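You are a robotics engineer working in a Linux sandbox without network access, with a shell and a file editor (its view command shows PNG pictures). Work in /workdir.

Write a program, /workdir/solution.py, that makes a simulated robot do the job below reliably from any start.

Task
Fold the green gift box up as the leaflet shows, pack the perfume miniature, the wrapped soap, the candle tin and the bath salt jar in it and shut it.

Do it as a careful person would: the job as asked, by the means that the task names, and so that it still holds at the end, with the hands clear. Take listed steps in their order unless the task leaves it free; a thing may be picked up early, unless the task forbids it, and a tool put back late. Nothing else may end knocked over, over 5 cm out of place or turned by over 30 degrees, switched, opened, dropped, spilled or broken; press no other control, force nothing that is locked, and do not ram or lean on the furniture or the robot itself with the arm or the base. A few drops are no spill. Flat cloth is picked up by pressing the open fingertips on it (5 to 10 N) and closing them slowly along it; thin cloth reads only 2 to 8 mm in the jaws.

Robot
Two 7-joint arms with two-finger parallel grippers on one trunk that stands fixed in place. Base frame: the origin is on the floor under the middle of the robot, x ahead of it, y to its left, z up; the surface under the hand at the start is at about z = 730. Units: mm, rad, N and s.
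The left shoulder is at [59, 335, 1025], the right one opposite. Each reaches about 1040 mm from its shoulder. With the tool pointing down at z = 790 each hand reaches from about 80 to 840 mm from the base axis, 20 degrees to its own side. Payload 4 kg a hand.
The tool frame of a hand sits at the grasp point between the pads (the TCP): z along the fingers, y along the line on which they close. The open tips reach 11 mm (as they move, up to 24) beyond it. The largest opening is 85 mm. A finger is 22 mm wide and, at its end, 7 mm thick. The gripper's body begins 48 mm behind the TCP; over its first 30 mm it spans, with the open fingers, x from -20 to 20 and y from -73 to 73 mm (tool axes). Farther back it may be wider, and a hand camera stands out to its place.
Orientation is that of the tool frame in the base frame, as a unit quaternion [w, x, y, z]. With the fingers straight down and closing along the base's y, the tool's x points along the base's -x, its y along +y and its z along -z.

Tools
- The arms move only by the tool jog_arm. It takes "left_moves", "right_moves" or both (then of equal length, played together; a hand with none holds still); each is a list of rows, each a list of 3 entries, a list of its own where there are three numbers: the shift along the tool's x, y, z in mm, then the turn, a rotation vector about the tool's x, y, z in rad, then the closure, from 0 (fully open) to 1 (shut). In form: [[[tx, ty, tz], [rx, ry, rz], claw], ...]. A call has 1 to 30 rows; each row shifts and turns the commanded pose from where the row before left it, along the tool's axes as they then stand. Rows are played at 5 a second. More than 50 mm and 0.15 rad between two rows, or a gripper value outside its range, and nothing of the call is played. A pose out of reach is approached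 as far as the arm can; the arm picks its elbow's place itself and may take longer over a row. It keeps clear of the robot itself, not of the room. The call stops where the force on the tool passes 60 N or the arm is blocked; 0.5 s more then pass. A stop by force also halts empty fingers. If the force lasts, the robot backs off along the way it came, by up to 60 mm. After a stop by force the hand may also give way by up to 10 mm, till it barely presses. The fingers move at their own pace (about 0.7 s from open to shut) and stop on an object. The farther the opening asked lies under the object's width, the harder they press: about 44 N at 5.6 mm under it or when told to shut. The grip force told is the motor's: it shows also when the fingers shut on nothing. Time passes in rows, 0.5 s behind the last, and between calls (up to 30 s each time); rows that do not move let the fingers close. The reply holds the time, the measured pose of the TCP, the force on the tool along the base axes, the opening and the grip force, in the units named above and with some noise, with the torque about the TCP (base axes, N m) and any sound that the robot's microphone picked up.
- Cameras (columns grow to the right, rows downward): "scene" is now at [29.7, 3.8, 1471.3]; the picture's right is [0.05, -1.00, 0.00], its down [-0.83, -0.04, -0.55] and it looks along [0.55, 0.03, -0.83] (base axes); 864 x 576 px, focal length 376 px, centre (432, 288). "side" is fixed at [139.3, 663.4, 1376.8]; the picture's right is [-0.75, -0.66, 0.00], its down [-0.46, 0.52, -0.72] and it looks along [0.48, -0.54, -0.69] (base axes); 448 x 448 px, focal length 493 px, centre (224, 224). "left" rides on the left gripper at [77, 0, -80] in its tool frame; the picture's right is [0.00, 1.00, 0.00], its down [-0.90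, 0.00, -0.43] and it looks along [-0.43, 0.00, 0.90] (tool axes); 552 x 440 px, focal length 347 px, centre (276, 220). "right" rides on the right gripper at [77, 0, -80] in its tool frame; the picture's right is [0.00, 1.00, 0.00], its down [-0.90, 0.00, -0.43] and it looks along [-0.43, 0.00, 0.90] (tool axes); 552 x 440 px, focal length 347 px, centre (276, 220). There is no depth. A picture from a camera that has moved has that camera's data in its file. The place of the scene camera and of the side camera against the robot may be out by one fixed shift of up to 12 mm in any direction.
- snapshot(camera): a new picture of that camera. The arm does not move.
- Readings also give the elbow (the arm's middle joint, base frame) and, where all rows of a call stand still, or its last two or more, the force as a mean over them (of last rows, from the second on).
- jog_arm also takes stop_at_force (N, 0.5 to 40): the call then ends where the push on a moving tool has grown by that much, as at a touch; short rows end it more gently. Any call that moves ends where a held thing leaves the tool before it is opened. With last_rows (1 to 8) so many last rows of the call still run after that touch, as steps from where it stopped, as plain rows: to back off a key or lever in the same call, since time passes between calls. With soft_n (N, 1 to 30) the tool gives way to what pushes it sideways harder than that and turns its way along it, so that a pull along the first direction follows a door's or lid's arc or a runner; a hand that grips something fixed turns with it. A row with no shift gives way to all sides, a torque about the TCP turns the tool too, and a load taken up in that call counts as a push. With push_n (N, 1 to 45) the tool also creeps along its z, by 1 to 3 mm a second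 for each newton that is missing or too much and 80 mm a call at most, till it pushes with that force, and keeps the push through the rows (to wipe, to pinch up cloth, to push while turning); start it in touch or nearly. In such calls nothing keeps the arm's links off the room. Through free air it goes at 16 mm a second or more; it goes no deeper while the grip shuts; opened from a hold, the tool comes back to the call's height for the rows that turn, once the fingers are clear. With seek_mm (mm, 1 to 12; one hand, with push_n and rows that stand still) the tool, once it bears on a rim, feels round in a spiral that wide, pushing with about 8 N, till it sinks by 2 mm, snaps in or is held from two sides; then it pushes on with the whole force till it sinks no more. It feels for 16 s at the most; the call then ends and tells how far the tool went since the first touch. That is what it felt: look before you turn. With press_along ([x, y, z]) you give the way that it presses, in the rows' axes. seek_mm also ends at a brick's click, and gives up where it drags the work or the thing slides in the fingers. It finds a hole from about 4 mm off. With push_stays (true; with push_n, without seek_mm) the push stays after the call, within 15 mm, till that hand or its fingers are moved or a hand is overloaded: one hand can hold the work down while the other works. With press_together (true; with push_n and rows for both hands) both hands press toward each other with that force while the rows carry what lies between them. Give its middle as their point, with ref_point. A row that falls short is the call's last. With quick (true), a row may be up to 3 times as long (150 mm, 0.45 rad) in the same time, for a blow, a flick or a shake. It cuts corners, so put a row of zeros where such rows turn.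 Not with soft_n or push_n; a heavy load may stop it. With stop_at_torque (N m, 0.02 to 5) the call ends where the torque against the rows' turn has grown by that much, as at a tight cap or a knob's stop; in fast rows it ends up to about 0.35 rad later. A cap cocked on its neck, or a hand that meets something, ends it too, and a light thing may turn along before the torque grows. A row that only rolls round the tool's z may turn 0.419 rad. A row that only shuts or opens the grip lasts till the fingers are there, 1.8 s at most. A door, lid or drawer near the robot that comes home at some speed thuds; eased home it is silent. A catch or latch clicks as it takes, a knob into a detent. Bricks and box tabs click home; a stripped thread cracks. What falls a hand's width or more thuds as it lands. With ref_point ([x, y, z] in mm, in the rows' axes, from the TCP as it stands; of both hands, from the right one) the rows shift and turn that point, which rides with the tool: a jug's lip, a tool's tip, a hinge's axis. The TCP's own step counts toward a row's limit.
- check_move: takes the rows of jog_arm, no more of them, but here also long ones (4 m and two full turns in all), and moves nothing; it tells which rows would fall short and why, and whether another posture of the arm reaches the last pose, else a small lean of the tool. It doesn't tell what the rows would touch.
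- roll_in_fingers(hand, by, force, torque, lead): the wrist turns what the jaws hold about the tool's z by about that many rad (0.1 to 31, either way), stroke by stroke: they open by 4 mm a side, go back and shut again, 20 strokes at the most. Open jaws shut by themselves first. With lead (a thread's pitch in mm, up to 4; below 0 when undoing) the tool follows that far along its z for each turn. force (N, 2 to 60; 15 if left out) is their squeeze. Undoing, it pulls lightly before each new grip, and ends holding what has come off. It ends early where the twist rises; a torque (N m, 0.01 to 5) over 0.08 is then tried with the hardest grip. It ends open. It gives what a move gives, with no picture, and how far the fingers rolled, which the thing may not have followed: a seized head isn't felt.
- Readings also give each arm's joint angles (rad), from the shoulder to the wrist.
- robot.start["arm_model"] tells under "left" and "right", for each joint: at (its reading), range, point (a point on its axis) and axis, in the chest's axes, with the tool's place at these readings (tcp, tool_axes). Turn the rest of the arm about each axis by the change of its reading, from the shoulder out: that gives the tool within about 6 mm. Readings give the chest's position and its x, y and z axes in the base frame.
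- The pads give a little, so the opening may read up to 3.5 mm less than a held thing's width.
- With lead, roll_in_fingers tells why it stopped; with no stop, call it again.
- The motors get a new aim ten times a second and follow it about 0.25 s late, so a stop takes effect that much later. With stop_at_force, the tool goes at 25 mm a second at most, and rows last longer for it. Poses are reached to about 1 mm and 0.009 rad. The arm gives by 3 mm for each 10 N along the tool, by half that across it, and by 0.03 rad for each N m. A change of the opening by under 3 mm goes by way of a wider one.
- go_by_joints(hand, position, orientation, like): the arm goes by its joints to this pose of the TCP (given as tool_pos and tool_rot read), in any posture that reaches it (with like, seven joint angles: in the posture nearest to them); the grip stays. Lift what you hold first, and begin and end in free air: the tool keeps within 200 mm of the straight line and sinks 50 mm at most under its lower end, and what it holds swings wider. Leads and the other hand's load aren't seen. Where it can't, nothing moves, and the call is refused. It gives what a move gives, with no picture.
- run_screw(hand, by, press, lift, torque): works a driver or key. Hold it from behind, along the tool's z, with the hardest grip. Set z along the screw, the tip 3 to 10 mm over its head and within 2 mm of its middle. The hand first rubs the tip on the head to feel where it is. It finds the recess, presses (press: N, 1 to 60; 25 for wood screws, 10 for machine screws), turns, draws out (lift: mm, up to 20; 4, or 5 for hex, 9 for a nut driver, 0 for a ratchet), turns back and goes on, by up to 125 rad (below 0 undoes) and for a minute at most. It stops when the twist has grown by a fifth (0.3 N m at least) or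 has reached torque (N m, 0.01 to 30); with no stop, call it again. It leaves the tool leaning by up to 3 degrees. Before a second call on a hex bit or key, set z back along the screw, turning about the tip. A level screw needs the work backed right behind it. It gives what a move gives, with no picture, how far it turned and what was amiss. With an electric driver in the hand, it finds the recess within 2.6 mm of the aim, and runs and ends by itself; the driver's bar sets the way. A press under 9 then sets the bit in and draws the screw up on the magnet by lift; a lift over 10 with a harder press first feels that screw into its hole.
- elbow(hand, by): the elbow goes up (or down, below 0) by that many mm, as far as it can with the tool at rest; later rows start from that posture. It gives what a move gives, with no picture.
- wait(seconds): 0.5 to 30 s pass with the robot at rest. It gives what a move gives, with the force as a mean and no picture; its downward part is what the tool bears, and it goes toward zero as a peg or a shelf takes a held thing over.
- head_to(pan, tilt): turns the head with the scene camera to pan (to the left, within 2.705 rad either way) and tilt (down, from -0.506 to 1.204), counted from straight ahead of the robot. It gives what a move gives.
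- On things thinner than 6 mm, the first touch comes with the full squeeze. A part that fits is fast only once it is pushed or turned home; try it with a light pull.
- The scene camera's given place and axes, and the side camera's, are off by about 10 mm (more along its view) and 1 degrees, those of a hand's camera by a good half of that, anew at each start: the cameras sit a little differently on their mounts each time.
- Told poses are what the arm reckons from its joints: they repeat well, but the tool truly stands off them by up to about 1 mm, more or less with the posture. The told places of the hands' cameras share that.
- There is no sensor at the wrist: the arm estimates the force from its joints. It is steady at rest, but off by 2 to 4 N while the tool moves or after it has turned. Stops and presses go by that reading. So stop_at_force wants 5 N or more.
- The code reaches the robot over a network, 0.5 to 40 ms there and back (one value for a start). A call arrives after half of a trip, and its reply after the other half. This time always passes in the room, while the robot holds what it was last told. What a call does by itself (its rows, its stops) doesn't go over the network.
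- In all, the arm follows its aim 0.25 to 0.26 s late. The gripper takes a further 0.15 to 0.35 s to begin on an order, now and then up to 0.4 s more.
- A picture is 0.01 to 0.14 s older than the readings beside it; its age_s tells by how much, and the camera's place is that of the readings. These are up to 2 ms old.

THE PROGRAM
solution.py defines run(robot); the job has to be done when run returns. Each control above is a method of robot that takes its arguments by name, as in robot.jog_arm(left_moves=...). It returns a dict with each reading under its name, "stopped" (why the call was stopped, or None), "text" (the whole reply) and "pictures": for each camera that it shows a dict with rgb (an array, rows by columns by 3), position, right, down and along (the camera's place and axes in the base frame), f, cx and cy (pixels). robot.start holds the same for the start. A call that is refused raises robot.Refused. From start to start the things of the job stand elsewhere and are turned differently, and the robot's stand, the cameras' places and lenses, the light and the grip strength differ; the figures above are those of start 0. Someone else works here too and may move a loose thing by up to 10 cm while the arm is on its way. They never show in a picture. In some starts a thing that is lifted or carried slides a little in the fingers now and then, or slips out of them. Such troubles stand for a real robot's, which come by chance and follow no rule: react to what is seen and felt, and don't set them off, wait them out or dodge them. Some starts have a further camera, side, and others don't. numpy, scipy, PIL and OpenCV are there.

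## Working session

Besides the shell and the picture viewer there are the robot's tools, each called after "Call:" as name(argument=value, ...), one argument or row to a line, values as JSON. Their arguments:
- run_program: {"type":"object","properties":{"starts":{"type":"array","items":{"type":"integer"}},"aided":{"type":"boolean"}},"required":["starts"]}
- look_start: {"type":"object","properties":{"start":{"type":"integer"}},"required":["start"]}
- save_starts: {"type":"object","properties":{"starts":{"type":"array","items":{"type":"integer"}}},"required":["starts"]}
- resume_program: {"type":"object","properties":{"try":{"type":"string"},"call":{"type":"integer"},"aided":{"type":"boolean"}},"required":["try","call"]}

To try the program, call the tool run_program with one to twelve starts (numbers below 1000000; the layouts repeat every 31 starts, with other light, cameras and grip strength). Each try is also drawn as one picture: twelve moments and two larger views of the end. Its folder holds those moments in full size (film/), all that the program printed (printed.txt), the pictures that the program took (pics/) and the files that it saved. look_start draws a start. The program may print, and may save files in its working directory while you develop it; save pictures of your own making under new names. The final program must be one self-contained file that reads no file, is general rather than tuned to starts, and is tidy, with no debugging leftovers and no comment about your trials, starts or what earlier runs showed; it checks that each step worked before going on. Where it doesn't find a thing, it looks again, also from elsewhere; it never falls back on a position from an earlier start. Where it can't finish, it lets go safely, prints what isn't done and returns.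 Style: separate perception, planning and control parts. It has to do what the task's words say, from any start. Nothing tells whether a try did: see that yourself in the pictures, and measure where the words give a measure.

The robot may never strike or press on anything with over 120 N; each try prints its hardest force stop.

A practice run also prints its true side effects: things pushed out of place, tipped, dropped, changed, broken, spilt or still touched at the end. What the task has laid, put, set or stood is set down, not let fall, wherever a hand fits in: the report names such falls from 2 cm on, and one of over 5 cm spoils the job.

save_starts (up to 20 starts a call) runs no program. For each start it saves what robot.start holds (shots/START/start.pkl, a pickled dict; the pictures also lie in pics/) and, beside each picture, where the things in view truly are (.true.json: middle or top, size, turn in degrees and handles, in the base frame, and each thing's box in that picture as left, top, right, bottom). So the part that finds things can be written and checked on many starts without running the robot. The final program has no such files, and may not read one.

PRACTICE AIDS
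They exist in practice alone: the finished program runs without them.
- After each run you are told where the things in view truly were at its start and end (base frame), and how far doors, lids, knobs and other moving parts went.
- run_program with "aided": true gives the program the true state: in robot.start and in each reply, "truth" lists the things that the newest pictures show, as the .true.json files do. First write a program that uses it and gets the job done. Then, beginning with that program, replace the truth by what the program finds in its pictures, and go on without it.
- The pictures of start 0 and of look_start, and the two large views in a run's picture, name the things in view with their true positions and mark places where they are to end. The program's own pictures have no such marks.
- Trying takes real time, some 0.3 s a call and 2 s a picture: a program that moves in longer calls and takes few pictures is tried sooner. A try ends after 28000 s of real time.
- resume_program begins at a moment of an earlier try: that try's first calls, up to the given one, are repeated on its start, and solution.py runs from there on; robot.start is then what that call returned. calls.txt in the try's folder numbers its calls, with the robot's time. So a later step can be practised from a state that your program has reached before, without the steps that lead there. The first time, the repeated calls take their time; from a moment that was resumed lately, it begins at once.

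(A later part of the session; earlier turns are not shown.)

Call:
run_program(
  starts=[1000,1003,1006,1009,1012,1015,1018,1021,1024,1027],
)

```text
start 1000: the program ran to its end; ended at 593 s after 424 calls; force stops 0; side effects: none; picture: runs/080_start1000/film.png
truly, at the start (base frame, mm): green gift box middle [600.0, 75.0, 731.0], turned -109.0 degrees; perfume miniature middle [489.0, -130.0, 749.0], turned -46.0 degrees; green gift box inside top [602.0, 74.0, 733.0], turned -109.0 degrees; wrapped soap middle [548.0, -190.0, 749.0], turned -42.0 degrees; candle tin middle [418.0, -200.0, 750.0], turned -46.0 degrees; bath salt jar middle [476.0, -260.0, 751.0], turned -46.0 degrees; green gift box left front ear middle [546.0, 215.0, 731.0], turned to 0.0 degrees (shut 90.0, open 0.0); green gift box wall top middle [488.0, 113.0, 731.0], turned to 0.0 degrees (shut 90.0, open 0.0); green gift box front wall middle [510.0, 106.0, 731.0], turned to -0.0 degrees (shut 90.0, open 0.0); green gift box inner wall middle [468.0, 120.0, 731.0], turned to 0.0 degrees (shut 90.0, open 0.0); green gift box left side middle [638.0, 184.0, 731.0], turned to 0.0 degrees (shut 90.0, open 0.0); green gift box right front ear middle [471.0, -3.0, 731.0], turned to 0.0 degrees (shut 90.0, open 0.0); green gift box right side middle [563.0, -34.0, 731.0], turned to 0.0 degrees (shut 90.0, open 0.0); green gift box left back ear middle [727.0, 153.0, 731.0], turned to 0.0 degrees (shut 90.0, open 0.0); green gift box back wall middle [691.0, 44.0, 731.0], turned to -0.0 degrees (shut 90.0, open 0.0); goods board middle [484.0, -194.0, 734.0], turned -46.0 degrees
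truly, at the end (base frame, mm): green gift box middle [580.0, 9.0, 731.0], turned -17.0 degrees; perfume miniature middle [556.0, 45.0, 744.0], turned -107.0 degrees; green gift box inside top [580.0, 10.0, 733.0], turned -17.0 degrees; wrapped soap middle [627.0, 22.0, 744.0], turned -108.0 degrees; candle tin middle [530.0, -4.0, 745.0], turned 27.0 degrees; bath salt jar middle [616.0, -31.0, 746.0], turned 27.0 degrees; goods board middle [484.0, -194.0, 734.0], turned -46.0 degrees; green gift box left back ear middle [530.0, 101.0, 750.0], turned to 90.3 degrees (shut 90.0, open 0.0)
truly, parts that move: green gift box left front ear turns from 90 (shut) to 0 (open) degrees: 0 at the start, -78.4 to 160.3 on the way, 89.5 at the end; green gift box wall top turns from 90 (shut) to 0 (open) degrees: 0 at the start, 0 to 98.9 on the way, 87.3 at the end; green gift box front wall turns from 90 (shut) to 0 (open) degrees: -0 at the start, -0 to 90.8 on the way, 89.2 at the end; green gift box inner wall turns from 90 (shut) to 0 (open) degrees: 0 at the start, 0 to 109.1 on the way, 91.6 at the end; green gift box left side turns from 90 (shut) to 0 (open) degrees: 0 at the start, 0 to 160.5 on the way, 91.4 at the end; green gift box right front ear turns from 90 (shut) to 0 (open) degrees: 0 at the start, -77.2 to 154.3 on the way, 89.5 at the end; green gift box right side turns from 90 (shut) to 0 (open) degrees: 0 at the start, 0 to 160.1 on the way, 91.7 at the end; green gift box left back ear turns from 90 (shut) to 0 (open) degrees: 0 at the start, -78.4 to 170 on the way, 90.3 at the end

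start 1003: the program ran to its end; ended at 616 s after 427 calls; force stops 0; side effects: none; picture: runs/080_start1003/film.png
truly, at the start (base frame, mm): green gift box middle [513.0, 201.0, 731.0], turned -7.0 degrees; perfume miniature middle [534.0, -121.0, 749.0], turned -123.0 degrees; green gift box inside top [513.0, 203.0, 733.0], turned -7.0 degrees; wrapped soap middle [487.0, -191.0, 749.0], turned -119.0 degrees; candle tin middle [450.0, -66.0, 750.0], turned -123.0 degrees; bath salt jar middle [404.0, -136.0, 751.0], turned -123.0 degrees; goods board middle [470.0, -129.0, 734.0], turned -123.0 degrees; green gift box left side middle [398.0, 215.0, 731.0], turned to 0.0 degrees (shut 90.0, open 0.0); green gift box left front ear middle [387.0, 119.0, 731.0], turned to 0.0 degrees (shut 90.0, open 0.0); green gift box front wall middle [501.0, 106.0, 731.0], turned to -0.0 degrees (shut 90.0, open 0.0); green gift box wall top middle [499.0, 84.0, 731.0], turned to -0.0 degrees (shut 90.0, open 0.0); green gift box inner wall middle [496.0, 62.0, 731.0], turned to 0.0 degrees (shut 90.0, open 0.0); green gift box left back ear middle [410.0, 310.0, 731.0], turned to 0.0 degrees (shut 90.0, open 0.0); green gift box back wall middle [525.0, 296.0, 731.0], turned to -0.0 degrees (shut 90.0, open 0.0); green gift box right side middle [628.0, 187.0, 731.0], turned to 0.0 degrees (shut 90.0, open 0.0); green gift box right front ear middle [616.0, 91.0, 731.0], turned to 0.0 degrees (shut 90.0, open 0.0)
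truly, at the end (base frame, mm): green gift box middle [627.0, 45.0, 731.0], turned 5.0 degrees; perfume miniature middle [574.0, 68.0, 744.0], turned 95.0 degrees; green gift box inside top [627.0, 47.0, 733.0], turned 5.0 degrees; wrapped soap middle [664.0, 74.0, 744.0], turned 95.0 degrees; candle tin middle [585.0, 14.0, 745.0], turned -28.0 degrees; bath salt jar middle [675.0, 20.0, 746.0], turned -29.0 degrees; goods board middle [470.0, -129.0, 734.0], turned -123.0 degrees; green gift box left back ear middle [546.0, 112.0, 750.0], turned to 89.8 degrees (shut 90.0, open 0.0)
truly, parts that move: green gift box left side turns from 90 (shut) to 0 (open) degrees: 0 at the start, 0 to 160.4 on the way, 90.1 at the end; green gift box left front ear turns from 90 (shut) to 0 (open) degrees: 0 at the start, -78.2 to 156.3 on the way, 89.5 at the end; green gift box front wall turns from 90 (shut) to 0 (open) degrees: -0 at the start, -0 to 90.8 on the way, 89.2 at the end; green gift box wall top turns from 90 (shut) to 0 (open) degrees: -0 at the start, -0 to 98.5 on the way, 87.8 at the end; green gift box inner wall turns from 90 (shut) to 0 (open) degrees: 0 at the start, 0 to 105.2 on the way, 91.1 at the end; green gift box left back ear turns from 90 (shut) to 0 (open) degrees: 0 at the start, -78.1 to 163.3 on the way, 89.8 at the end; green gift box back wall turns from 90 (shut) to 0 (open) degrees: -0 at the start, -0.2 to 91 on the way, 87 at the end; green gift box right side turns from 90 (shut) to 0 (open) degrees: 0 at the start, 0 to 160.5 on the way, 90.7 at the end

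start 1006: the program ran to its end; ended at 578 s after 415 calls; force stops 0; side effects: none; picture: runs/080_start1006/film.png
truly, at the start (base frame, mm): green gift box middle [582.0, -10.0, 731.0], turned -111.0 degrees; perfume miniature middle [391.0, -282.0, 749.0], turned 156.0 degrees; green gift box inside top [583.0, -10.0, 733.0], turned -111.0 degrees; wrapped soap middle [315.0, -248.0, 749.0], turned 160.0 degrees; candle tin middle [432.0, -191.0, 750.0], turned 156.0 degrees; bath salt jar middle [356.0, -157.0, 751.0], turned 156.0 degrees; green gift box left front ear middle [532.0, 132.0, 731.0], turned to 0.0 degrees (shut 90.0, open 0.0); green gift box front wall middle [492.0, 24.0, 731.0], turned to -0.0 degrees (shut 90.0, open 0.0); green gift box wall top middle [471.0, 32.0, 731.0], turned to -0.0 degrees (shut 90.0, open 0.0); green gift box left side middle [623.0, 98.0, 731.0], turned to 0.0 degrees (shut 90.0, open 0.0); green gift box inner wall middle [451.0, 40.0, 731.0], turned to 0.0 degrees (shut 90.0, open 0.0); green gift box left back ear middle [711.0, 64.0, 731.0], turned to 0.0 degrees (shut 90.0, open 0.0); green gift box back wall middle [671.0, -44.0, 731.0], turned to -0.0 degrees (shut 90.0, open 0.0); green gift box right front ear middle [451.0, -84.0, 731.0], turned to 0.0 degrees (shut 90.0, open 0.0); green gift box right side middle [541.0, -118.0, 731.0], turned to 0.0 degrees (shut 90.0, open 0.0); green gift box right back ear middle [630.0, -151.0, 731.0], turned to 0.0 degrees (shut 90.0, open 0.0)
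truly, at the end (base frame, mm): green gift box middle [580.0, -18.0, 731.0], turned 10.0 degrees; perfume miniature middle [526.0, -1.0, 744.0], turned 99.0 degrees; green gift box inside top [580.0, -16.0, 733.0], turned 10.0 degrees; wrapped soap middle [618.0, 15.0, 744.0], turned -82.0 degrees; candle tin middle [541.0, -52.0, 745.0], turned 73.0 degrees; bath salt jar middle [630.0, -38.0, 746.0], turned 75.0 degrees; goods board middle [373.0, -221.0, 734.0], turned 156.0 degrees; green gift box left front ear middle [521.0, -102.0, 750.0], turned to 89.5 degrees (shut 90.0, open 0.0)
truly, parts that move: green gift box left front ear turns from 90 (shut) to 0 (open) degrees: 0 at the start, -78.5 to 156.2 on the way, 89.5 at the end; green gift box front wall turns from 90 (shut) to 0 (open) degrees: -0 at the start, -0 to 90.8 on the way, 89.2 at the end; green gift box wall top turns from 90 (shut) to 0 (open) degrees: -0 at the start, -0 to 98.3 on the way, 88.1 at the end; green gift box left side turns from 90 (shut) to 0 (open) degrees: 0 at the start, 0 to 160.5 on the way, 90.6 at the end; green gift box inner wall turns from 90 (shut) to 0 (open) degrees: 0 at the start, 0 to 109.2 on the way, 90.8 at the end; green gift box left back ear turns from 90 (shut) to 0 (open) degrees: 0 at the start, -78.5 to 167.2 on the way, 89.3 at the end; green gift box back wall turns from 90 (shut) to 0 (open) degrees: -0 at the start, -0.2 to 91 on the way, 86.9 at the end; green gift box right front ear turns from 90 (shut) to 0 (open) degrees: 0 at the start, -77.9 to 154.9 on the way, 89.5 at the end

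start 1009: the program ran to its end; ended at 591 s after 412 calls; force stops 0; side effects: none; picture: runs/080_start1009/film.png
truly, at the start (base frame, mm): green gift box middle [625.0, 83.0, 731.0], turned -148.0 degrees; perfume miniature middle [418.0, -177.0, 749.0], turned 159.0 degrees; green gift box inside top [626.0, 81.0, 733.0], turned -148.0 degrees; wrapped soap middle [340.0, -147.0, 749.0], turned 163.0 degrees; candle tin middle [454.0, -84.0, 750.0], turned 159.0 degrees; bath salt jar middle [376.0, -54.0, 751.0], turned 159.0 degrees; green gift box wall top middle [562.0, 182.0, 731.0], turned to -0.0 degrees (shut 90.0, open 0.0); green gift box inner wall middle [550.0, 201.0, 731.0], turned to 0.0 degrees (shut 90.0, open 0.0); green gift box front wall middle [574.0, 163.0, 731.0], turned to -0.0 degrees (shut 90.0, open 0.0); green gift box right front ear middle [476.0, 102.0, 731.0], turned to 0.0 degrees (shut 90.0, open 0.0); green gift box right side middle [527.0, 21.0, 731.0], turned to 0.0 degrees (shut 90.0, open 0.0); green gift box left front ear middle [671.0, 226.0, 731.0], turned to 0.0 degrees (shut 90.0, open 0.0); green gift box left side middle [723.0, 144.0, 731.0], turned to 0.0 degrees (shut 90.0, open 0.0); green gift box back wall middle [676.0, 2.0, 731.0], turned to -0.0 degrees (shut 90.0, open 0.0); green gift box right back ear middle [579.0, -59.0, 731.0], turned to 0.0 degrees (shut 90.0, open 0.0); green gift box right lid wing middle [637.0, -134.0, 731.0], turned to 0.0 degrees (shut 90.0, open 0.0)
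truly, at the end (base frame, mm): green gift box middle [624.0, -19.0, 731.0], turned 13.0 degrees; perfume miniature middle [588.0, -1.0, 744.0], turned -77.0 degrees; green gift box inside top [624.0, -18.0, 733.0], turned 13.0 degrees; wrapped soap middle [659.0, 16.0, 744.0], turned -77.0 degrees; candle tin middle [587.0, -57.0, 745.0], turned -98.0 degrees; bath salt jar middle [676.0, -37.0, 746.0], turned -99.0 degrees; goods board middle [396.0, -117.0, 734.0], turned 159.0 degrees; green gift box left front ear middle [570.0, -108.0, 750.0], turned to 89.5 degrees (shut 90.0, open 0.0)
truly, parts that move: green gift box wall top turns from 90 (shut) to 0 (open) degrees: -0 at the start, -0 to 98.4 on the way, 89.3 at the end; green gift box inner wall turns from 90 (shut) to 0 (open) degrees: 0 at the start, 0 to 108.5 on the way, 89.6 at the end; green gift box front wall turns from 90 (shut) to 0 (open) degrees: -0 at the start, -0 to 90.8 on the way, 89.2 at the end; green gift box right front ear turns from 90 (shut) to 0 (open) degrees: 0 at the start, -76.2 to 158.2 on the way, 89.5 at the end; green gift box right side turns from 90 (shut) to 0 (open) degrees: 0 at the start, 0 to 159.8 on the way, 90.6 at the end; green gift box left front ear turns from 90 (shut) to 0 (open) degrees: 0 at the start, -78.2 to 155.1 on the way, 89.5 at the end; green gift box left side turns from 90 (shut) to 0 (open) degrees: 0 at the start, 0 to 160.5 on the way, 90.7 at the end; green gift box back wall turns from 90 (shut) to 0 (open) degrees: -0 at the start, -0.2 to 90.9 on the way, 86.9 at the end

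start 1012: the program ran to its end; ended at 640 s after 436 calls; force stops 0; side effects: none; picture: runs/080_start1012/film.png
truly, at the start (base frame, mm): green gift box middle [616.0, 8.0, 731.0], turned -25.0 degrees; perfume miniature middle [549.0, -251.0, 749.0], turned -100.0 degrees; green gift box inside top [616.0, 9.0, 733.0], turned -25.0 degrees; wrapped soap middle [535.0, -334.0, 749.0], turned -96.0 degrees; candle tin middle [451.0, -234.0, 750.0], turned -100.0 degrees; bath salt jar middle [437.0, -317.0, 751.0], turned -100.0 degrees; green gift box left side middle [511.0, 56.0, 731.0], turned to 0.0 degrees (shut 90.0, open 0.0); green gift box left front ear middle [470.0, -31.0, 731.0], turned to 0.0 degrees (shut 90.0, open 0.0); green gift box left back ear middle [551.0, 142.0, 731.0], turned to 0.0 degrees (shut 90.0, open 0.0); green gift box front wall middle [575.0, -79.0, 731.0], turned to -0.0 degrees (shut 90.0, open 0.0); green gift box wall top middle [566.0, -99.0, 731.0], turned to -0.0 degrees (shut 90.0, open 0.0); green gift box inner wall middle [556.0, -119.0, 731.0], turned to 0.0 degrees (shut 90.0, open 0.0); green gift box back wall middle [656.0, 94.0, 731.0], turned to -0.0 degrees (shut 90.0, open 0.0); green gift box left lid wing middle [599.0, 224.0, 731.0], turned to 0.0 degrees (shut 90.0, open 0.0); goods board middle [495.0, -284.0, 734.0], turned -100.0 degrees; green gift box lid middle [694.0, 176.0, 731.0], turned to 0.0 degrees (shut 90.0, open 0.0)
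truly, at the end (base frame, mm): green gift box middle [574.0, -90.0, 731.0], turned -7.0 degrees; perfume miniature middle [545.0, -60.0, 744.0], turned -96.0 degrees; green gift box inside top [574.0, -88.0, 733.0], turned -7.0 degrees; wrapped soap middle [618.0, -69.0, 744.0], turned -97.0 degrees; candle tin middle [528.0, -114.0, 745.0], turned -16.0 degrees; bath salt jar middle [618.0, -123.0, 746.0], turned -17.0 degrees; goods board middle [495.0, -284.0, 734.0], turned -100.0 degrees; green gift box left front ear middle [494.0, -155.0, 750.0], turned to 89.5 degrees (shut 90.0, open 0.0); green gift box wall top middle [566.0, -163.0, 770.0], turned to 89.9 degrees (shut 90.0, open 0.0); green gift box front wall middle [566.0, -166.0, 751.0], turned to 89.2 degrees (shut 90.0, open 0.0); green gift box inner wall middle [566.0, -159.0, 751.0], turned to 89.0 degrees (shut 90.0, open 0.0); green gift box lid flap middle [567.0, -155.0, 748.0], turned to 83.6 degrees (shut 90.0, open 0.0); green gift box left side middle [479.0, -79.0, 751.0], turned to 91.0 degrees (shut 90.0, open 0.0); green gift box left lid wing middle [485.0, -75.0, 752.0], turned to 97.5 degrees (shut 90.0, open 0.0)
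truly, parts that move: green gift box left side turns from 90 (shut) to 0 (open) degrees: 0 at the start, 0 to 159.7 on the way, 91 at the end; green gift box left front ear turns from 90 (shut) to 0 (open) degrees: 0 at the start, -75.8 to 157.7 on the way, 89.5 at the end; green gift box left back ear turns from 90 (shut) to 0 (open) degrees: 0 at the start, -75.7 to 161.4 on the way, 89.3 at the end; green gift box front wall turns from 90 (shut) to 0 (open) degrees: -0 at the start, -0 to 90.8 on the way, 89.2 at the end; green gift box wall top turns from 90 (shut) to 0 (open) degrees: -0 at the start, -0 to 98.7 on the way, 89.9 at the end; green gift box inner wall turns from 90 (shut) to 0 (open) degrees: 0 at the start, 0 to 108.7 on the way, 89 at the end; green gift box back wall turns from 90 (shut) to 0 (open) degrees: -0 at the start, -0.3 to 90.9 on the way, 86.9 at the end; green gift box left lid wing turns from 90 (shut) to 0 (open) degrees: 0 at the start, 0 to 172 on the way, 97.5 at the end

start 1015: the program ran to its end; ended at 660 s after 447 calls; force stops 0; side effects: none; picture: runs/080_start1015/film.png
truly, at the start (base frame, mm): green gift box middle [401.0, 235.0, 731.0], turned 4.0 degrees; perfume miniature middle [513.0, -111.0, 749.0], turned -78.0 degrees; green gift box inside top [401.0, 237.0, 733.0], turned 4.0 degrees; wrapped soap middle [531.0, -193.0, 749.0], turned -74.0 degrees; candle tin middle [416.0, -131.0, 750.0], turned -78.0 degrees; bath salt jar middle [433.0, -214.0, 751.0], turned -78.0 degrees; goods board middle [475.0, -162.0, 734.0], turned -78.0 degrees; green gift box wall top middle [410.0, 117.0, 731.0], turned to -0.0 degrees (shut 90.0, open 0.0); green gift box front wall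 middle [409.0, 139.0, 731.0], turned to -0.0 degrees (shut 90.0, open 0.0); green gift box inner wall middle [412.0, 95.0, 731.0], turned to 0.0 degrees (shut 90.0, open 0.0); green gift box right front ear middle [524.0, 147.0, 731.0], turned to 0.0 degrees (shut 90.0, open 0.0); green gift box right side middle [517.0, 244.0, 731.0], turned to 0.0 degrees (shut 90.0, open 0.0); green gift box left front ear middle [294.0, 130.0, 731.0], turned to 0.0 degrees (shut 90.0, open 0.0); green gift box left side middle [286.0, 226.0, 731.0], turned to 0.0 degrees (shut 90.0, open 0.0); green gift box back wall middle [394.0, 330.0, 731.0], turned to -0.0 degrees (shut 90.0, open 0.0); green gift box right back ear middle [509.0, 338.0, 731.0], turned to 0.0 degrees (shut 90.0, open 0.0)
truly, at the end (base frame, mm): green gift box middle [544.0, 174.0, 731.0], turned 4.0 degrees; perfume miniature middle [490.0, 200.0, 744.0], turned 93.0 degrees; green gift box inside top [544.0, 176.0, 733.0], turned 4.0 degrees; wrapped soap middle [584.0, 205.0, 744.0], turned 94.0 degrees; candle tin middle [498.0, 142.0, 745.0], turned 15.0 degrees; bath salt jar middle [591.0, 149.0, 746.0], turned 15.0 degrees; green gift box left back ear middle [464.0, 242.0, 750.0], turned to 90.0 degrees (shut 90.0, open 0.0); green gift box back wall middle [538.0, 251.0, 751.0], turned to 87.0 degrees (shut 90.0, open 0.0); green gift box left lid wing middle [454.0, 173.0, 752.0], turned to 97.4 degrees (shut 90.0, open 0.0); green gift box left side middle [448.0, 167.0, 751.0], turned to 90.1 degrees (shut 90.0, open 0.0); goods board middle [475.0, -162.0, 734.0], turned -78.0 degrees; green gift box lid middle [543.0, 181.0, 766.0], turned to 95.6 degrees (shut 90.0, open 0.0); green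 gift box right back ear middle [613.0, 252.0, 750.0], turned to 90.3 degrees (shut 90.0, open 0.0); green gift box left front ear middle [476.0, 96.0, 750.0], turned to 89.5 degrees (shut 90.0, open 0.0); green gift box wall top middle [549.0, 101.0, 770.0], turned to 89.0 degrees (shut 90.0, open 0.0); green gift box lid flap middle [548.0, 109.0, 748.0], turned to 83.7 degrees (shut 90.0, open 0.0)
truly, parts that move: green gift box wall top turns from 90 (shut) to 0 (open) degrees: -0 at the start, -0 to 98.9 on the way, 89 at the end; green gift box front wall turns from 90 (shut) to 0 (open) degrees: -0 at the start, -0 to 90.8 on the way, 89.2 at the end; green gift box inner wall turns from 90 (shut) to 0 (open) degrees: 0 at the start, 0 to 109 on the way, 90 at the end; green gift box right front ear turns from 90 (shut) to 0 (open) degrees: 0 at the start, -78.9 to 156.9 on the way, 89.5 at the end; green gift box right side turns from 90 (shut) to 0 (open) degrees: 0 at the start, 0 to 160.7 on the way, 91.5 at the end; green gift box left front ear turns from 90 (shut) to 0 (open) degrees: 0 at the start, -78.9 to 157.3 on the way, 89.5 at the end; green gift box left side turns from 90 (shut) to 0 (open) degrees: 0 at the start, 0 to 160.8 on the way, 90.1 at the end; green gift box back wall turns from 90 (shut) to 0 (open) degrees: -0 at the start, -0.2 to 91.2 on the way, 87 at the end

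start 1018: the program ran to its end; ended at 603 s after 435 calls; force stops 0; side effects: none; picture: runs/080_start1018/film.png
truly, at the start (base frame, mm): green gift box middle [436.0, 200.0, 731.0], turned 41.0 degrees; perfume miniature middle [410.0, -182.0, 749.0], turned 120.0 degrees; green gift box inside top [435.0, 201.0, 733.0], turned 41.0 degrees; wrapped soap middle [368.0, -109.0, 749.0], turned 124.0 degrees; candle tin middle [497.0, -133.0, 750.0], turned 120.0 degrees; bath salt jar middle [455.0, -59.0, 751.0], turned 120.0 degrees; green gift box right side middle [524.0, 275.0, 731.0], turned to 0.0 degrees (shut 90.0, open 0.0); green gift box right front ear middle [587.0, 201.0, 731.0], turned to 0.0 degrees (shut 90.0, open 0.0); green gift box front wall middle [499.0, 127.0, 731.0], turned to -0.0 degrees (shut 90.0, open 0.0); green gift box wall top middle [513.0, 110.0, 731.0], turned to -0.0 degrees (shut 90.0, open 0.0); green gift box right back ear middle [462.0, 347.0, 731.0], turned to 0.0 degrees (shut 90.0, open 0.0); green gift box inner wall middle [527.0, 93.0, 731.0], turned to 0.0 degrees (shut 90.0, open 0.0); green gift box back wall middle [374.0, 272.0, 731.0], turned to -0.0 degrees (shut 90.0, open 0.0); green gift box left side middle [348.0, 124.0, 731.0], turned to 0.0 degrees (shut 90.0, open 0.0); green gift box left front ear middle [412.0, 51.0, 731.0], turned to 0.0 degrees (shut 90.0, open 0.0); green gift box left back ear middle [287.0, 196.0, 731.0], turned to 0.0 degrees (shut 90.0, open 0.0)
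truly, at the end (base frame, mm): green gift box middle [540.0, 186.0, 731.0], turned -159.0 degrees; perfume miniature middle [597.0, 180.0, 744.0], turned -69.0 degrees; green gift box inside top [541.0, 184.0, 733.0], turned -159.0 degrees; wrapped soap middle [515.0, 147.0, 744.0], turned -69.0 degrees; candle tin middle [571.0, 228.0, 745.0], turned 50.0 degrees; bath salt jar middle [488.0, 194.0, 746.0], turned 51.0 degrees; green gift box right front ear middle [446.0, 228.0, 750.0], turned to 89.5 degrees (shut 90.0, open 0.0); green gift box wall top middle [513.0, 254.0, 770.0], turned to 90.0 degrees (shut 90.0, open 0.0); green gift box front wall middle [512.0, 257.0, 751.0], turned to 89.2 degrees (shut 90.0, open 0.0); green gift box inner wall middle [515.0, 251.0, 751.0], turned to 89.5 degrees (shut 90.0, open 0.0); green gift box lid flap middle [516.0, 247.0, 748.0], turned to 82.8 degrees (shut 90.0, open 0.0); green gift box left front ear middle [581.0, 280.0, 750.0], turned to 89.5 degrees (shut 90.0, open 0.0); green gift box right side middle [450.0, 151.0, 751.0], turned to 91.7 degrees (shut 90.0, open 0.0); green gift box right lid wing middle [457.0, 148.0, 752.0], turned to 95.3 degrees (shut 90.0, open 0.0); green gift box lid middle [542.0, 179.0, 766.0], turned to 95.7 degrees (shut 90.0, open 0.0); goods board middle [431.0, -122.0, 734.0], turned 120.0 degrees
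truly, parts that move: green gift box right side turns from 90 (shut) to 0 (open) degrees: 0 at the start, 0 to 160.3 on the way, 91.7 at the end; green gift box right front ear turns from 90 (shut) to 0 (open) degrees: 0 at the start, -77.9 to 157.8 on the way, 89.5 at the end; green gift box front wall turns from 90 (shut) to 0 (open) degrees: -0 at the start, -0 to 90.8 on the way, 89.2 at the end; green gift box wall top turns from 90 (shut) to 0 (open) degrees: -0 at the start, -0 to 98.9 on the way, 90 at the end; green gift box right back ear turns from 90 (shut) to 0 (open) degrees: 0 at the start, -77.9 to 163 on the way, 89.3 at the end; green gift box inner wall turns from 90 (shut) to 0 (open) degrees: 0 at the start, 0 to 108.2 on the way, 89.5 at the end; green gift box back wall turns from 90 (shut) to 0 (open) degrees: -0 at the start, -0.2 to 90.9 on the way, 86.9 at the end; green gift box left side turns from 90 (shut) to 0 (open) degrees: 0 at the start, 0 to 160.3 on the way, 91.3 at the end

start 1021: the program ran to its end; ended at 618 s after 437 calls; force stops 0; side effects: none; picture: runs/080_start1021/film.png
truly, at the start (base frame, mm): green gift box middle [501.0, 196.0, 731.0], turned -57.0 degrees; perfume miniature middle [398.0, -169.0, 749.0], turned 84.0 degrees; green gift box inside top [503.0, 197.0, 733.0], turned -57.0 degrees; wrapped soap middle [407.0, -86.0, 749.0], turned 88.0 degrees; candle tin middle [497.0, -180.0, 750.0], turned 84.0 degrees; bath salt jar middle [506.0, -96.0, 751.0], turned 84.0 degrees; green gift box back wall middle [582.0, 248.0, 731.0], turned to -0.0 degrees (shut 90.0, open 0.0); green gift box front wall middle [421.0, 144.0, 731.0], turned to -0.0 degrees (shut 90.0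, open 0.0); green gift box right side middle [564.0, 99.0, 731.0], turned to 0.0 degrees (shut 90.0, open 0.0); green gift box wall top middle [402.0, 132.0, 731.0], turned to -0.0 degrees (shut 90.0, open 0.0); green gift box left side middle [439.0, 293.0, 731.0], turned to 0.0 degrees (shut 90.0, open 0.0); green gift box right back ear middle [644.0, 151.0, 731.0], turned to 0.0 degrees (shut 90.0, open 0.0); green gift box inner wall middle [384.0, 120.0, 731.0], turned to 0.0 degrees (shut 90.0, open 0.0); green gift box right front ear middle [483.0, 47.0, 731.0], turned to 0.0 degrees (shut 90.0, open 0.0); green gift box left back ear middle [519.0, 345.0, 731.0], turned to 0.0 degrees (shut 90.0, open 0.0); green gift box left front ear middle [358.0, 241.0, 731.0], turned to 0.0 degrees (shut 90.0, open 0.0)
truly, at the end (base frame, mm): green gift box middle [603.0, 54.0, 731.0], turned 5.0 degrees; perfume miniature middle [552.0, 78.0, 744.0], turned 95.0 degrees; green gift box inside top [603.0, 56.0, 733.0], turned 5.0 degrees; wrapped soap middle [642.0, 84.0, 744.0], turned 95.0 degrees; candle tin middle [562.0, 21.0, 745.0], turned 178.0 degrees; bath salt jar middle [652.0, 31.0, 746.0], turned -1.0 degrees; goods board middle [450.0, -133.0, 734.0], turned 84.0 degrees; green gift box left back ear middle [523.0, 121.0, 750.0], turned to 89.3 degrees (shut 90.0, open 0.0); green gift box back wall middle [597.0, 132.0, 751.0], turned to 86.9 degrees (shut 90.0, open 0.0)
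truly, parts that move: green gift box back wall turns from 90 (shut) to 0 (open) degrees: -0 at the start, -0.2 to 90.8 on the way, 86.9 at the end; green gift box front wall turns from 90 (shut) to 0 (open) degrees: -0 at the start, -0 to 90.8 on the way, 89.2 at the end; green gift box right side turns from 90 (shut) to 0 (open) degrees: 0 at the start, 0 to 160.3 on the way, 90.9 at the end; green gift box wall top turns from 90 (shut) to 0 (open) degrees: -0 at the start, -0 to 98.6 on the way, 86.7 at the end; green gift box left side turns from 90 (shut) to 0 (open) degrees: 0 at the start, 0 to 159.3 on the way, 90.5 at the end; green gift box right back ear turns from 90 (shut) to 0 (open) degrees: 0 at the start, -77.7 to 164.4 on the way, 89.3 at the end; green gift box inner wall turns from 90 (shut) to 0 (open) degrees: 0 at the start, 0 to 108.9 on the way, 92.3 at the end; green gift box right front ear turns from 90 (shut) to 0 (open) degrees: 0 at the start, -77.7 to 157.1 on the way, 89.5 at the end

start 1024: the program ran to its end; ended at 469 s after 359 calls; force stops 0; side effects: none; picture: runs/080_start1024/film.png
truly, at the start (base frame, mm): green gift box middle [487.0, 192.0, 731.0], turned 47.0 degrees; perfume miniature middle [560.0, -215.0, 749.0], turned 176.0 degrees; green gift box inside top [486.0, 193.0, 733.0], turned 47.0 degrees; wrapped soap middle [477.0, -208.0, 749.0], turned 180.0 degrees; candle tin middle [568.0, -115.0, 750.0], turned 176.0 degrees; bath salt jar middle [484.0, -109.0, 751.0], turned 176.0 degrees; green gift box right side middle [567.0, 276.0, 731.0], turned to 0.0 degrees (shut 90.0, open 0.0); green gift box back wall middle [418.0, 257.0, 731.0], turned to -0.0 degrees (shut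 90.0, open 0.0); green gift box front wall middle [557.0, 126.0, 731.0], turned to -0.0 degrees (shut 90.0, open 0.0); green gift box wall top middle [573.0, 111.0, 731.0], turned to -0.0 degrees (shut 90.0, open 0.0); green gift box right back ear middle [497.0, 341.0, 731.0], turned to 0.0 degrees (shut 90.0, open 0.0); goods board middle [522.0, -164.0, 734.0], turned 176.0 degrees; green gift box right front ear middle [637.0, 210.0, 731.0], turned to 0.0 degrees (shut 90.0, open 0.0); green gift box left side middle [408.0, 108.0, 731.0], turned to 0.0 degrees (shut 90.0, open 0.0); green gift box inner wall middle [589.0, 96.0, 731.0], turned to 0.0 degrees (shut 90.0, open 0.0); green gift box left back ear middle [339.0, 173.0, 731.0], turned to 0.0 degrees (shut 90.0, open 0.0)
truly, at the end (base frame, mm): green gift box middle [509.0, 53.0, 732.0], turned -3.0 degrees; perfume miniature middle [530.0, -219.0, 749.0], turned 175.0 degrees; green gift box inside top [509.0, 55.0, 733.0], turned -3.0 degrees; wrapped soap middle [479.0, -208.0, 749.0], turned 179.0 degrees; candle tin middle [568.0, -115.0, 750.0], turned 176.0 degrees; bath salt jar middle [484.0, -108.0, 751.0], turned 176.0 degrees; green gift box left lid wing middle [429.0, 247.0, 746.0], turned to 96.9 degrees (shut 90.0, open 0.0); green gift box lid flap middle [523.0, 320.0, 743.0], turned to 52.1 degrees (shut 90.0, open 0.0); green gift box lid middle [519.0, 239.0, 731.0], turned to 0.0 degrees (shut 90.0, open 0.0); green gift box left back ear middle [438.0, 129.0, 750.0], turned to 94.3 degrees (shut 90.0, open 0.0); goods board middle [522.0, -164.0, 734.0], turned 176.0 degrees; green gift box right lid wing middle [609.0, 237.0, 746.0], turned to 94.7 degrees (shut 90.0,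 open 0.0); green gift box back wall middle [514.0, 149.0, 732.0], turned to -0.0 degrees (shut 90.0, open 0.0); green gift box left side middle [413.0, 58.0, 751.0], turned to 91.5 degrees (shut 90.0, open 0.0); green gift box right back ear middle [587.0, 121.0, 750.0], turned to 95.2 degrees (shut 90.0, open 0.0)
truly, parts that move: green gift box right side turns from 90 (shut) to 0 (open) degrees: 0 at the start, 0 to 160.3 on the way, 91.8 at the end; green gift box back wall turns from 90 (shut) to 0 (open) degrees: -0 at the start, -0.2 to 0.3 on the way, -0 at the end; green gift box front wall turns from 90 (shut) to 0 (open) degrees: -0 at the start, -0 to 90.8 on the way, 89.2 at the end; green gift box wall top turns from 90 (shut) to 0 (open) degrees: -0 at the start, -0 to 98.9 on the way, 88.5 at the end; green gift box right back ear turns from 90 (shut) to 0 (open) degrees: 0 at the start, -77.9 to 165.1 on the way, 95.2 at the end; green gift box right front ear turns from 90 (shut) to 0 (open) degrees: 0 at the start, -77.9 to 158.8 on the way, 89.5 at the end; green gift box left side turns from 90 (shut) to 0 (open) degrees: 0 at the start, 0 to 160.3 on the way, 91.5 at the end; green gift box inner wall turns from 90 (shut) to 0 (open) degrees: 0 at the start, 0 to 108.2 on the way, 90.4 at the end
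Giving up, since the right hand did not arrive. Not done: goods, lid

start 1027: the program ran to its end; ended at 604 s after 428 calls; force stops 0; side effects: none; picture: runs/080_start1027/film.png
truly, at the start (base frame, mm): green gift box middle [428.0, 234.0, 731.0], turned -113.0 degrees; perfume miniature middle [519.0, -149.0, 749.0], turned 33.0 degrees; green gift box inside top [430.0, 234.0, 733.0], turned -113.0 degrees; wrapped soap middle [589.0, -103.0, 749.0], turned 37.0 degrees; candle tin middle [573.0, -233.0, 750.0], turned 33.0 degrees; bath salt jar middle [644.0, -187.0, 751.0], turned 33.0 degrees; goods board middle [580.0, -167.0, 734.0], turned 33.0 degrees; green gift box back wall middle [517.0, 197.0, 731.0], turned to -0.0 degrees (shut 90.0, open 0.0); green gift box left side middle [473.0, 341.0, 731.0], turned to 0.0 degrees (shut 90.0, open 0.0); green gift box left back ear middle [560.0, 304.0, 731.0], turned to 0.0 degrees (shut 90.0, open 0.0); green gift box lid middle [600.0, 162.0, 731.0], turned to 0.0 degrees (shut 90.0, open 0.0); green gift box front wall middle [340.0, 271.0, 731.0], turned to -0.0 degrees (shut 90.0, open 0.0); green gift box right side middle [384.0, 128.0, 731.0], turned to 0.0 degrees (shut 90.0, open 0.0); green gift box right back ear middle [471.0, 91.0, 731.0], turned to 0.0 degrees (shut 90.0, open 0.0); green gift box left lid wing middle [644.0, 259.0, 731.0], turned to 0.0 degrees (shut 90.0, open 0.0); green gift box left front ear middle [384.0, 378.0, 731.0], turned to 0.0 degrees (shut 90.0, open 0.0)
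truly, at the end (base frame, mm): green gift box middle [427.0, 85.0, 731.0], turned -12.0 degrees; perfume miniature middle [403.0, 118.0, 744.0], turned -102.0 degrees; green gift box inside top [427.0, 86.0, 733.0], turned -12.0 degrees; wrapped soap middle [474.0, 102.0, 744.0], turned -102.0 degrees; candle tin middle [376.0, 67.0, 745.0], turned 111.0 degrees; green gift box left back ear middle [369.0, 172.0, 750.0], turned to 89.3 degrees (shut 90.0, open 0.0); green gift box back wall middle [443.0, 161.0, 751.0], turned to 86.9 degrees (shut 90.0, open 0.0); green gift box left lid wing middle [340.0, 108.0, 752.0], turned to 96.9 degrees (shut 90.0, open 0.0); green gift box left side middle [333.0, 105.0, 751.0], turned to 90.5 degrees (shut 90.0, open 0.0); green gift box lid middle [429.0, 92.0, 766.0], turned to 95.5 degrees (shut 90.0, open 0.0); green gift box right back ear middle [515.0, 141.0, 750.0], turned to 89.3 degrees (shut 90.0, open 0.0); goods board middle [580.0, -167.0, 734.0], turned 33.0 degrees; green gift box left front ear middle [341.0, 28.0, 750.0], turned to 89.5 degrees (shut 90.0, open 0.0); green gift box right lid wing middle [516.0, 71.0, 752.0], turned to 97.4 degrees (shut 90.0, open 0.0)
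truly, parts that move: green gift box back wall turns from 90 (shut) to 0 (open) degrees: -0 at the start, -0.2 to 91.1 on the way, 86.9 at the end; green gift box left side turns from 90 (shut) to 0 (open) degrees: 0 at the start, 0 to 160.1 on the way, 90.5 at the end; green gift box left back ear turns from 90 (shut) to 0 (open) degrees: 0 at the start, -77.1 to 164.5 on the way, 89.3 at the end; green gift box lid turns from 90 (shut) to 0 (open) degrees: 0 at the start, -0.4 to 95.5 on the way, 95.5 at the end; green gift box front wall turns from 90 (shut) to 0 (open) degrees: -0 at the start, -0 to 90.8 on the way, 89.3 at the end; green gift box right side turns from 90 (shut) to 0 (open) degrees: 0 at the start, 0 to 159.8 on the way, 90.5 at the end; green gift box right back ear turns from 90 (shut) to 0 (open) degrees: 0 at the start, -75.9 to 157.1 on the way, 89.3 at the end; green gift box left lid wing turns from 90 (shut) to 0 (open) degrees: 0 at the start, 0 to 172 on the way, 96.9 at the end
```

```bash
cd /workdir && ls && ls src dev && wc -l src/* solution.py && ls runs | tail -15
```

```text
dev
pics
runs
shots
solution.py
src
start0
v
dev:
build.py
dig.sh
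e1.py
e10.py
e11.py
e12.py
e13.py
e14.py
e15.py
e16.py
e17.py
e18.py
e19.py
e2.py
e20.py
e21.py
e22.py
e23.py
e24.py
e25.py
e26.py
e27.py
e3.py
e4.py
e5.py
e6.py
e7.py
e8.py
e9.py
fitc.py
kin.py
lay.json
lay.py
lib0.py
lk.py
log.sh
logs.sh
mont.py
mosaic.py
ops.py
pt.py
rect.py
rooms.json
show.sh
t1.py
t10.py
t11.py
t12.py
t13.py
t14.py
t15.py
t2.py
t3.py
t4.py
t5.py
t6.py
t7.py
t8.py
t9.py
tops.py
wrap.py
x1.py
x2.py
x3.py
x4.py
x5.py
x6.py
x7.py

src:
p0_head.py
p1_model.py
p2_percept.py
p3_plan.py
p4_control.py
p5_job.py
    83 src/p0_head.py
   175 src/p1_model.py
   364 src/p2_percept.py
   432 src/p3_plan.py
   408 src/p4_control.py
   400 src/p5_job.py
  1866 solution.py
  3728 total
078_start68
078_start70
078_start82
078_start83
079_start62
080_start1000
080_start1003
080_start1006
080_start1009
080_start1012
080_start1015
080_start1018
080_start1021
080_start1024
080_start1027
```

```bash
cd /workdir && ls runs/080_start1024 runs/080_start1024/pics | head -80; cat runs/080_start1024/printed.txt; tail -30 runs/080_start1024/calls.txt
```

```text
runs/080_start1024:
calls.txt
film
film.png
pics
printed.txt
solution.py

runs/080_start1024/pics:
000_left.json
000_left.png
000_right.json
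000_right.png
000_scene.json
000_scene.png
000_side.json
000_side.png
007_scene.json
007_scene.png
008_scene.json
008_scene.png
009_scene.json
009_scene.png
011_left.json
011_left.png
014_left.json
014_left.png
016_left.json
016_left.png
019_right.json
019_right.png
021_right.json
021_right.png
024_right.json
024_right.png
027_scene.json
027_scene.png
028_scene.json
028_scene.png
029_scene.json
029_scene.png
032_scene.json
032_scene.png
033_left.json
033_left.png
034_right.json
034_right.png
038_scene.json
038_scene.png
039_left.json
039_left.png
040_right.json
040_right.png
059_scene.json
059_scene.png
060_left.json
060_left.png
061_right.json
061_right.png
064_scene.json
064_scene.png
065_right.json
065_right.png
066_left.json
066_left.png
070_scene.json
070_scene.png
071_left.json
071_left.png
072_right.json
072_right.png
089_scene.json
089_scene.png
090_left.json
090_left.png
091_right.json
091_right.png
093_scene.json
093_scene.png
094_left.json
Giving up, since the right hand did not arrive. Not done: goods, lid
330 438.9 s snapshot
331 438.9 s snapshot
332 440.4 s jog_arm
333 440.4 s snapshot
334 442.8 s jog_arm
335 444.1 s jog_arm
336 445.1 s jog_arm
337 446.4 s jog_arm
338 447.5 s wait
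339 447.5 s snapshot
340 447.6 s snapshot
341 447.6 s snapshot
342 449.1 s jog_arm
343 449.1 s snapshot
344 451.4 s jog_arm
345 452.8 s jog_arm
346 453.7 s jog_arm
347 455.1 s jog_arm
348 456.1 s wait
349 456.1 s snapshot
350 456.2 s snapshot
351 456.2 s snapshot
352 457.7 s jog_arm
353 457.8 s snapshot
354 460.1 s jog_arm
355 461.5 s jog_arm
356 462.4 s jog_arm
357 463.8 s jog_arm
358 464.8 s wait
359 469.1 s jog_arm
```

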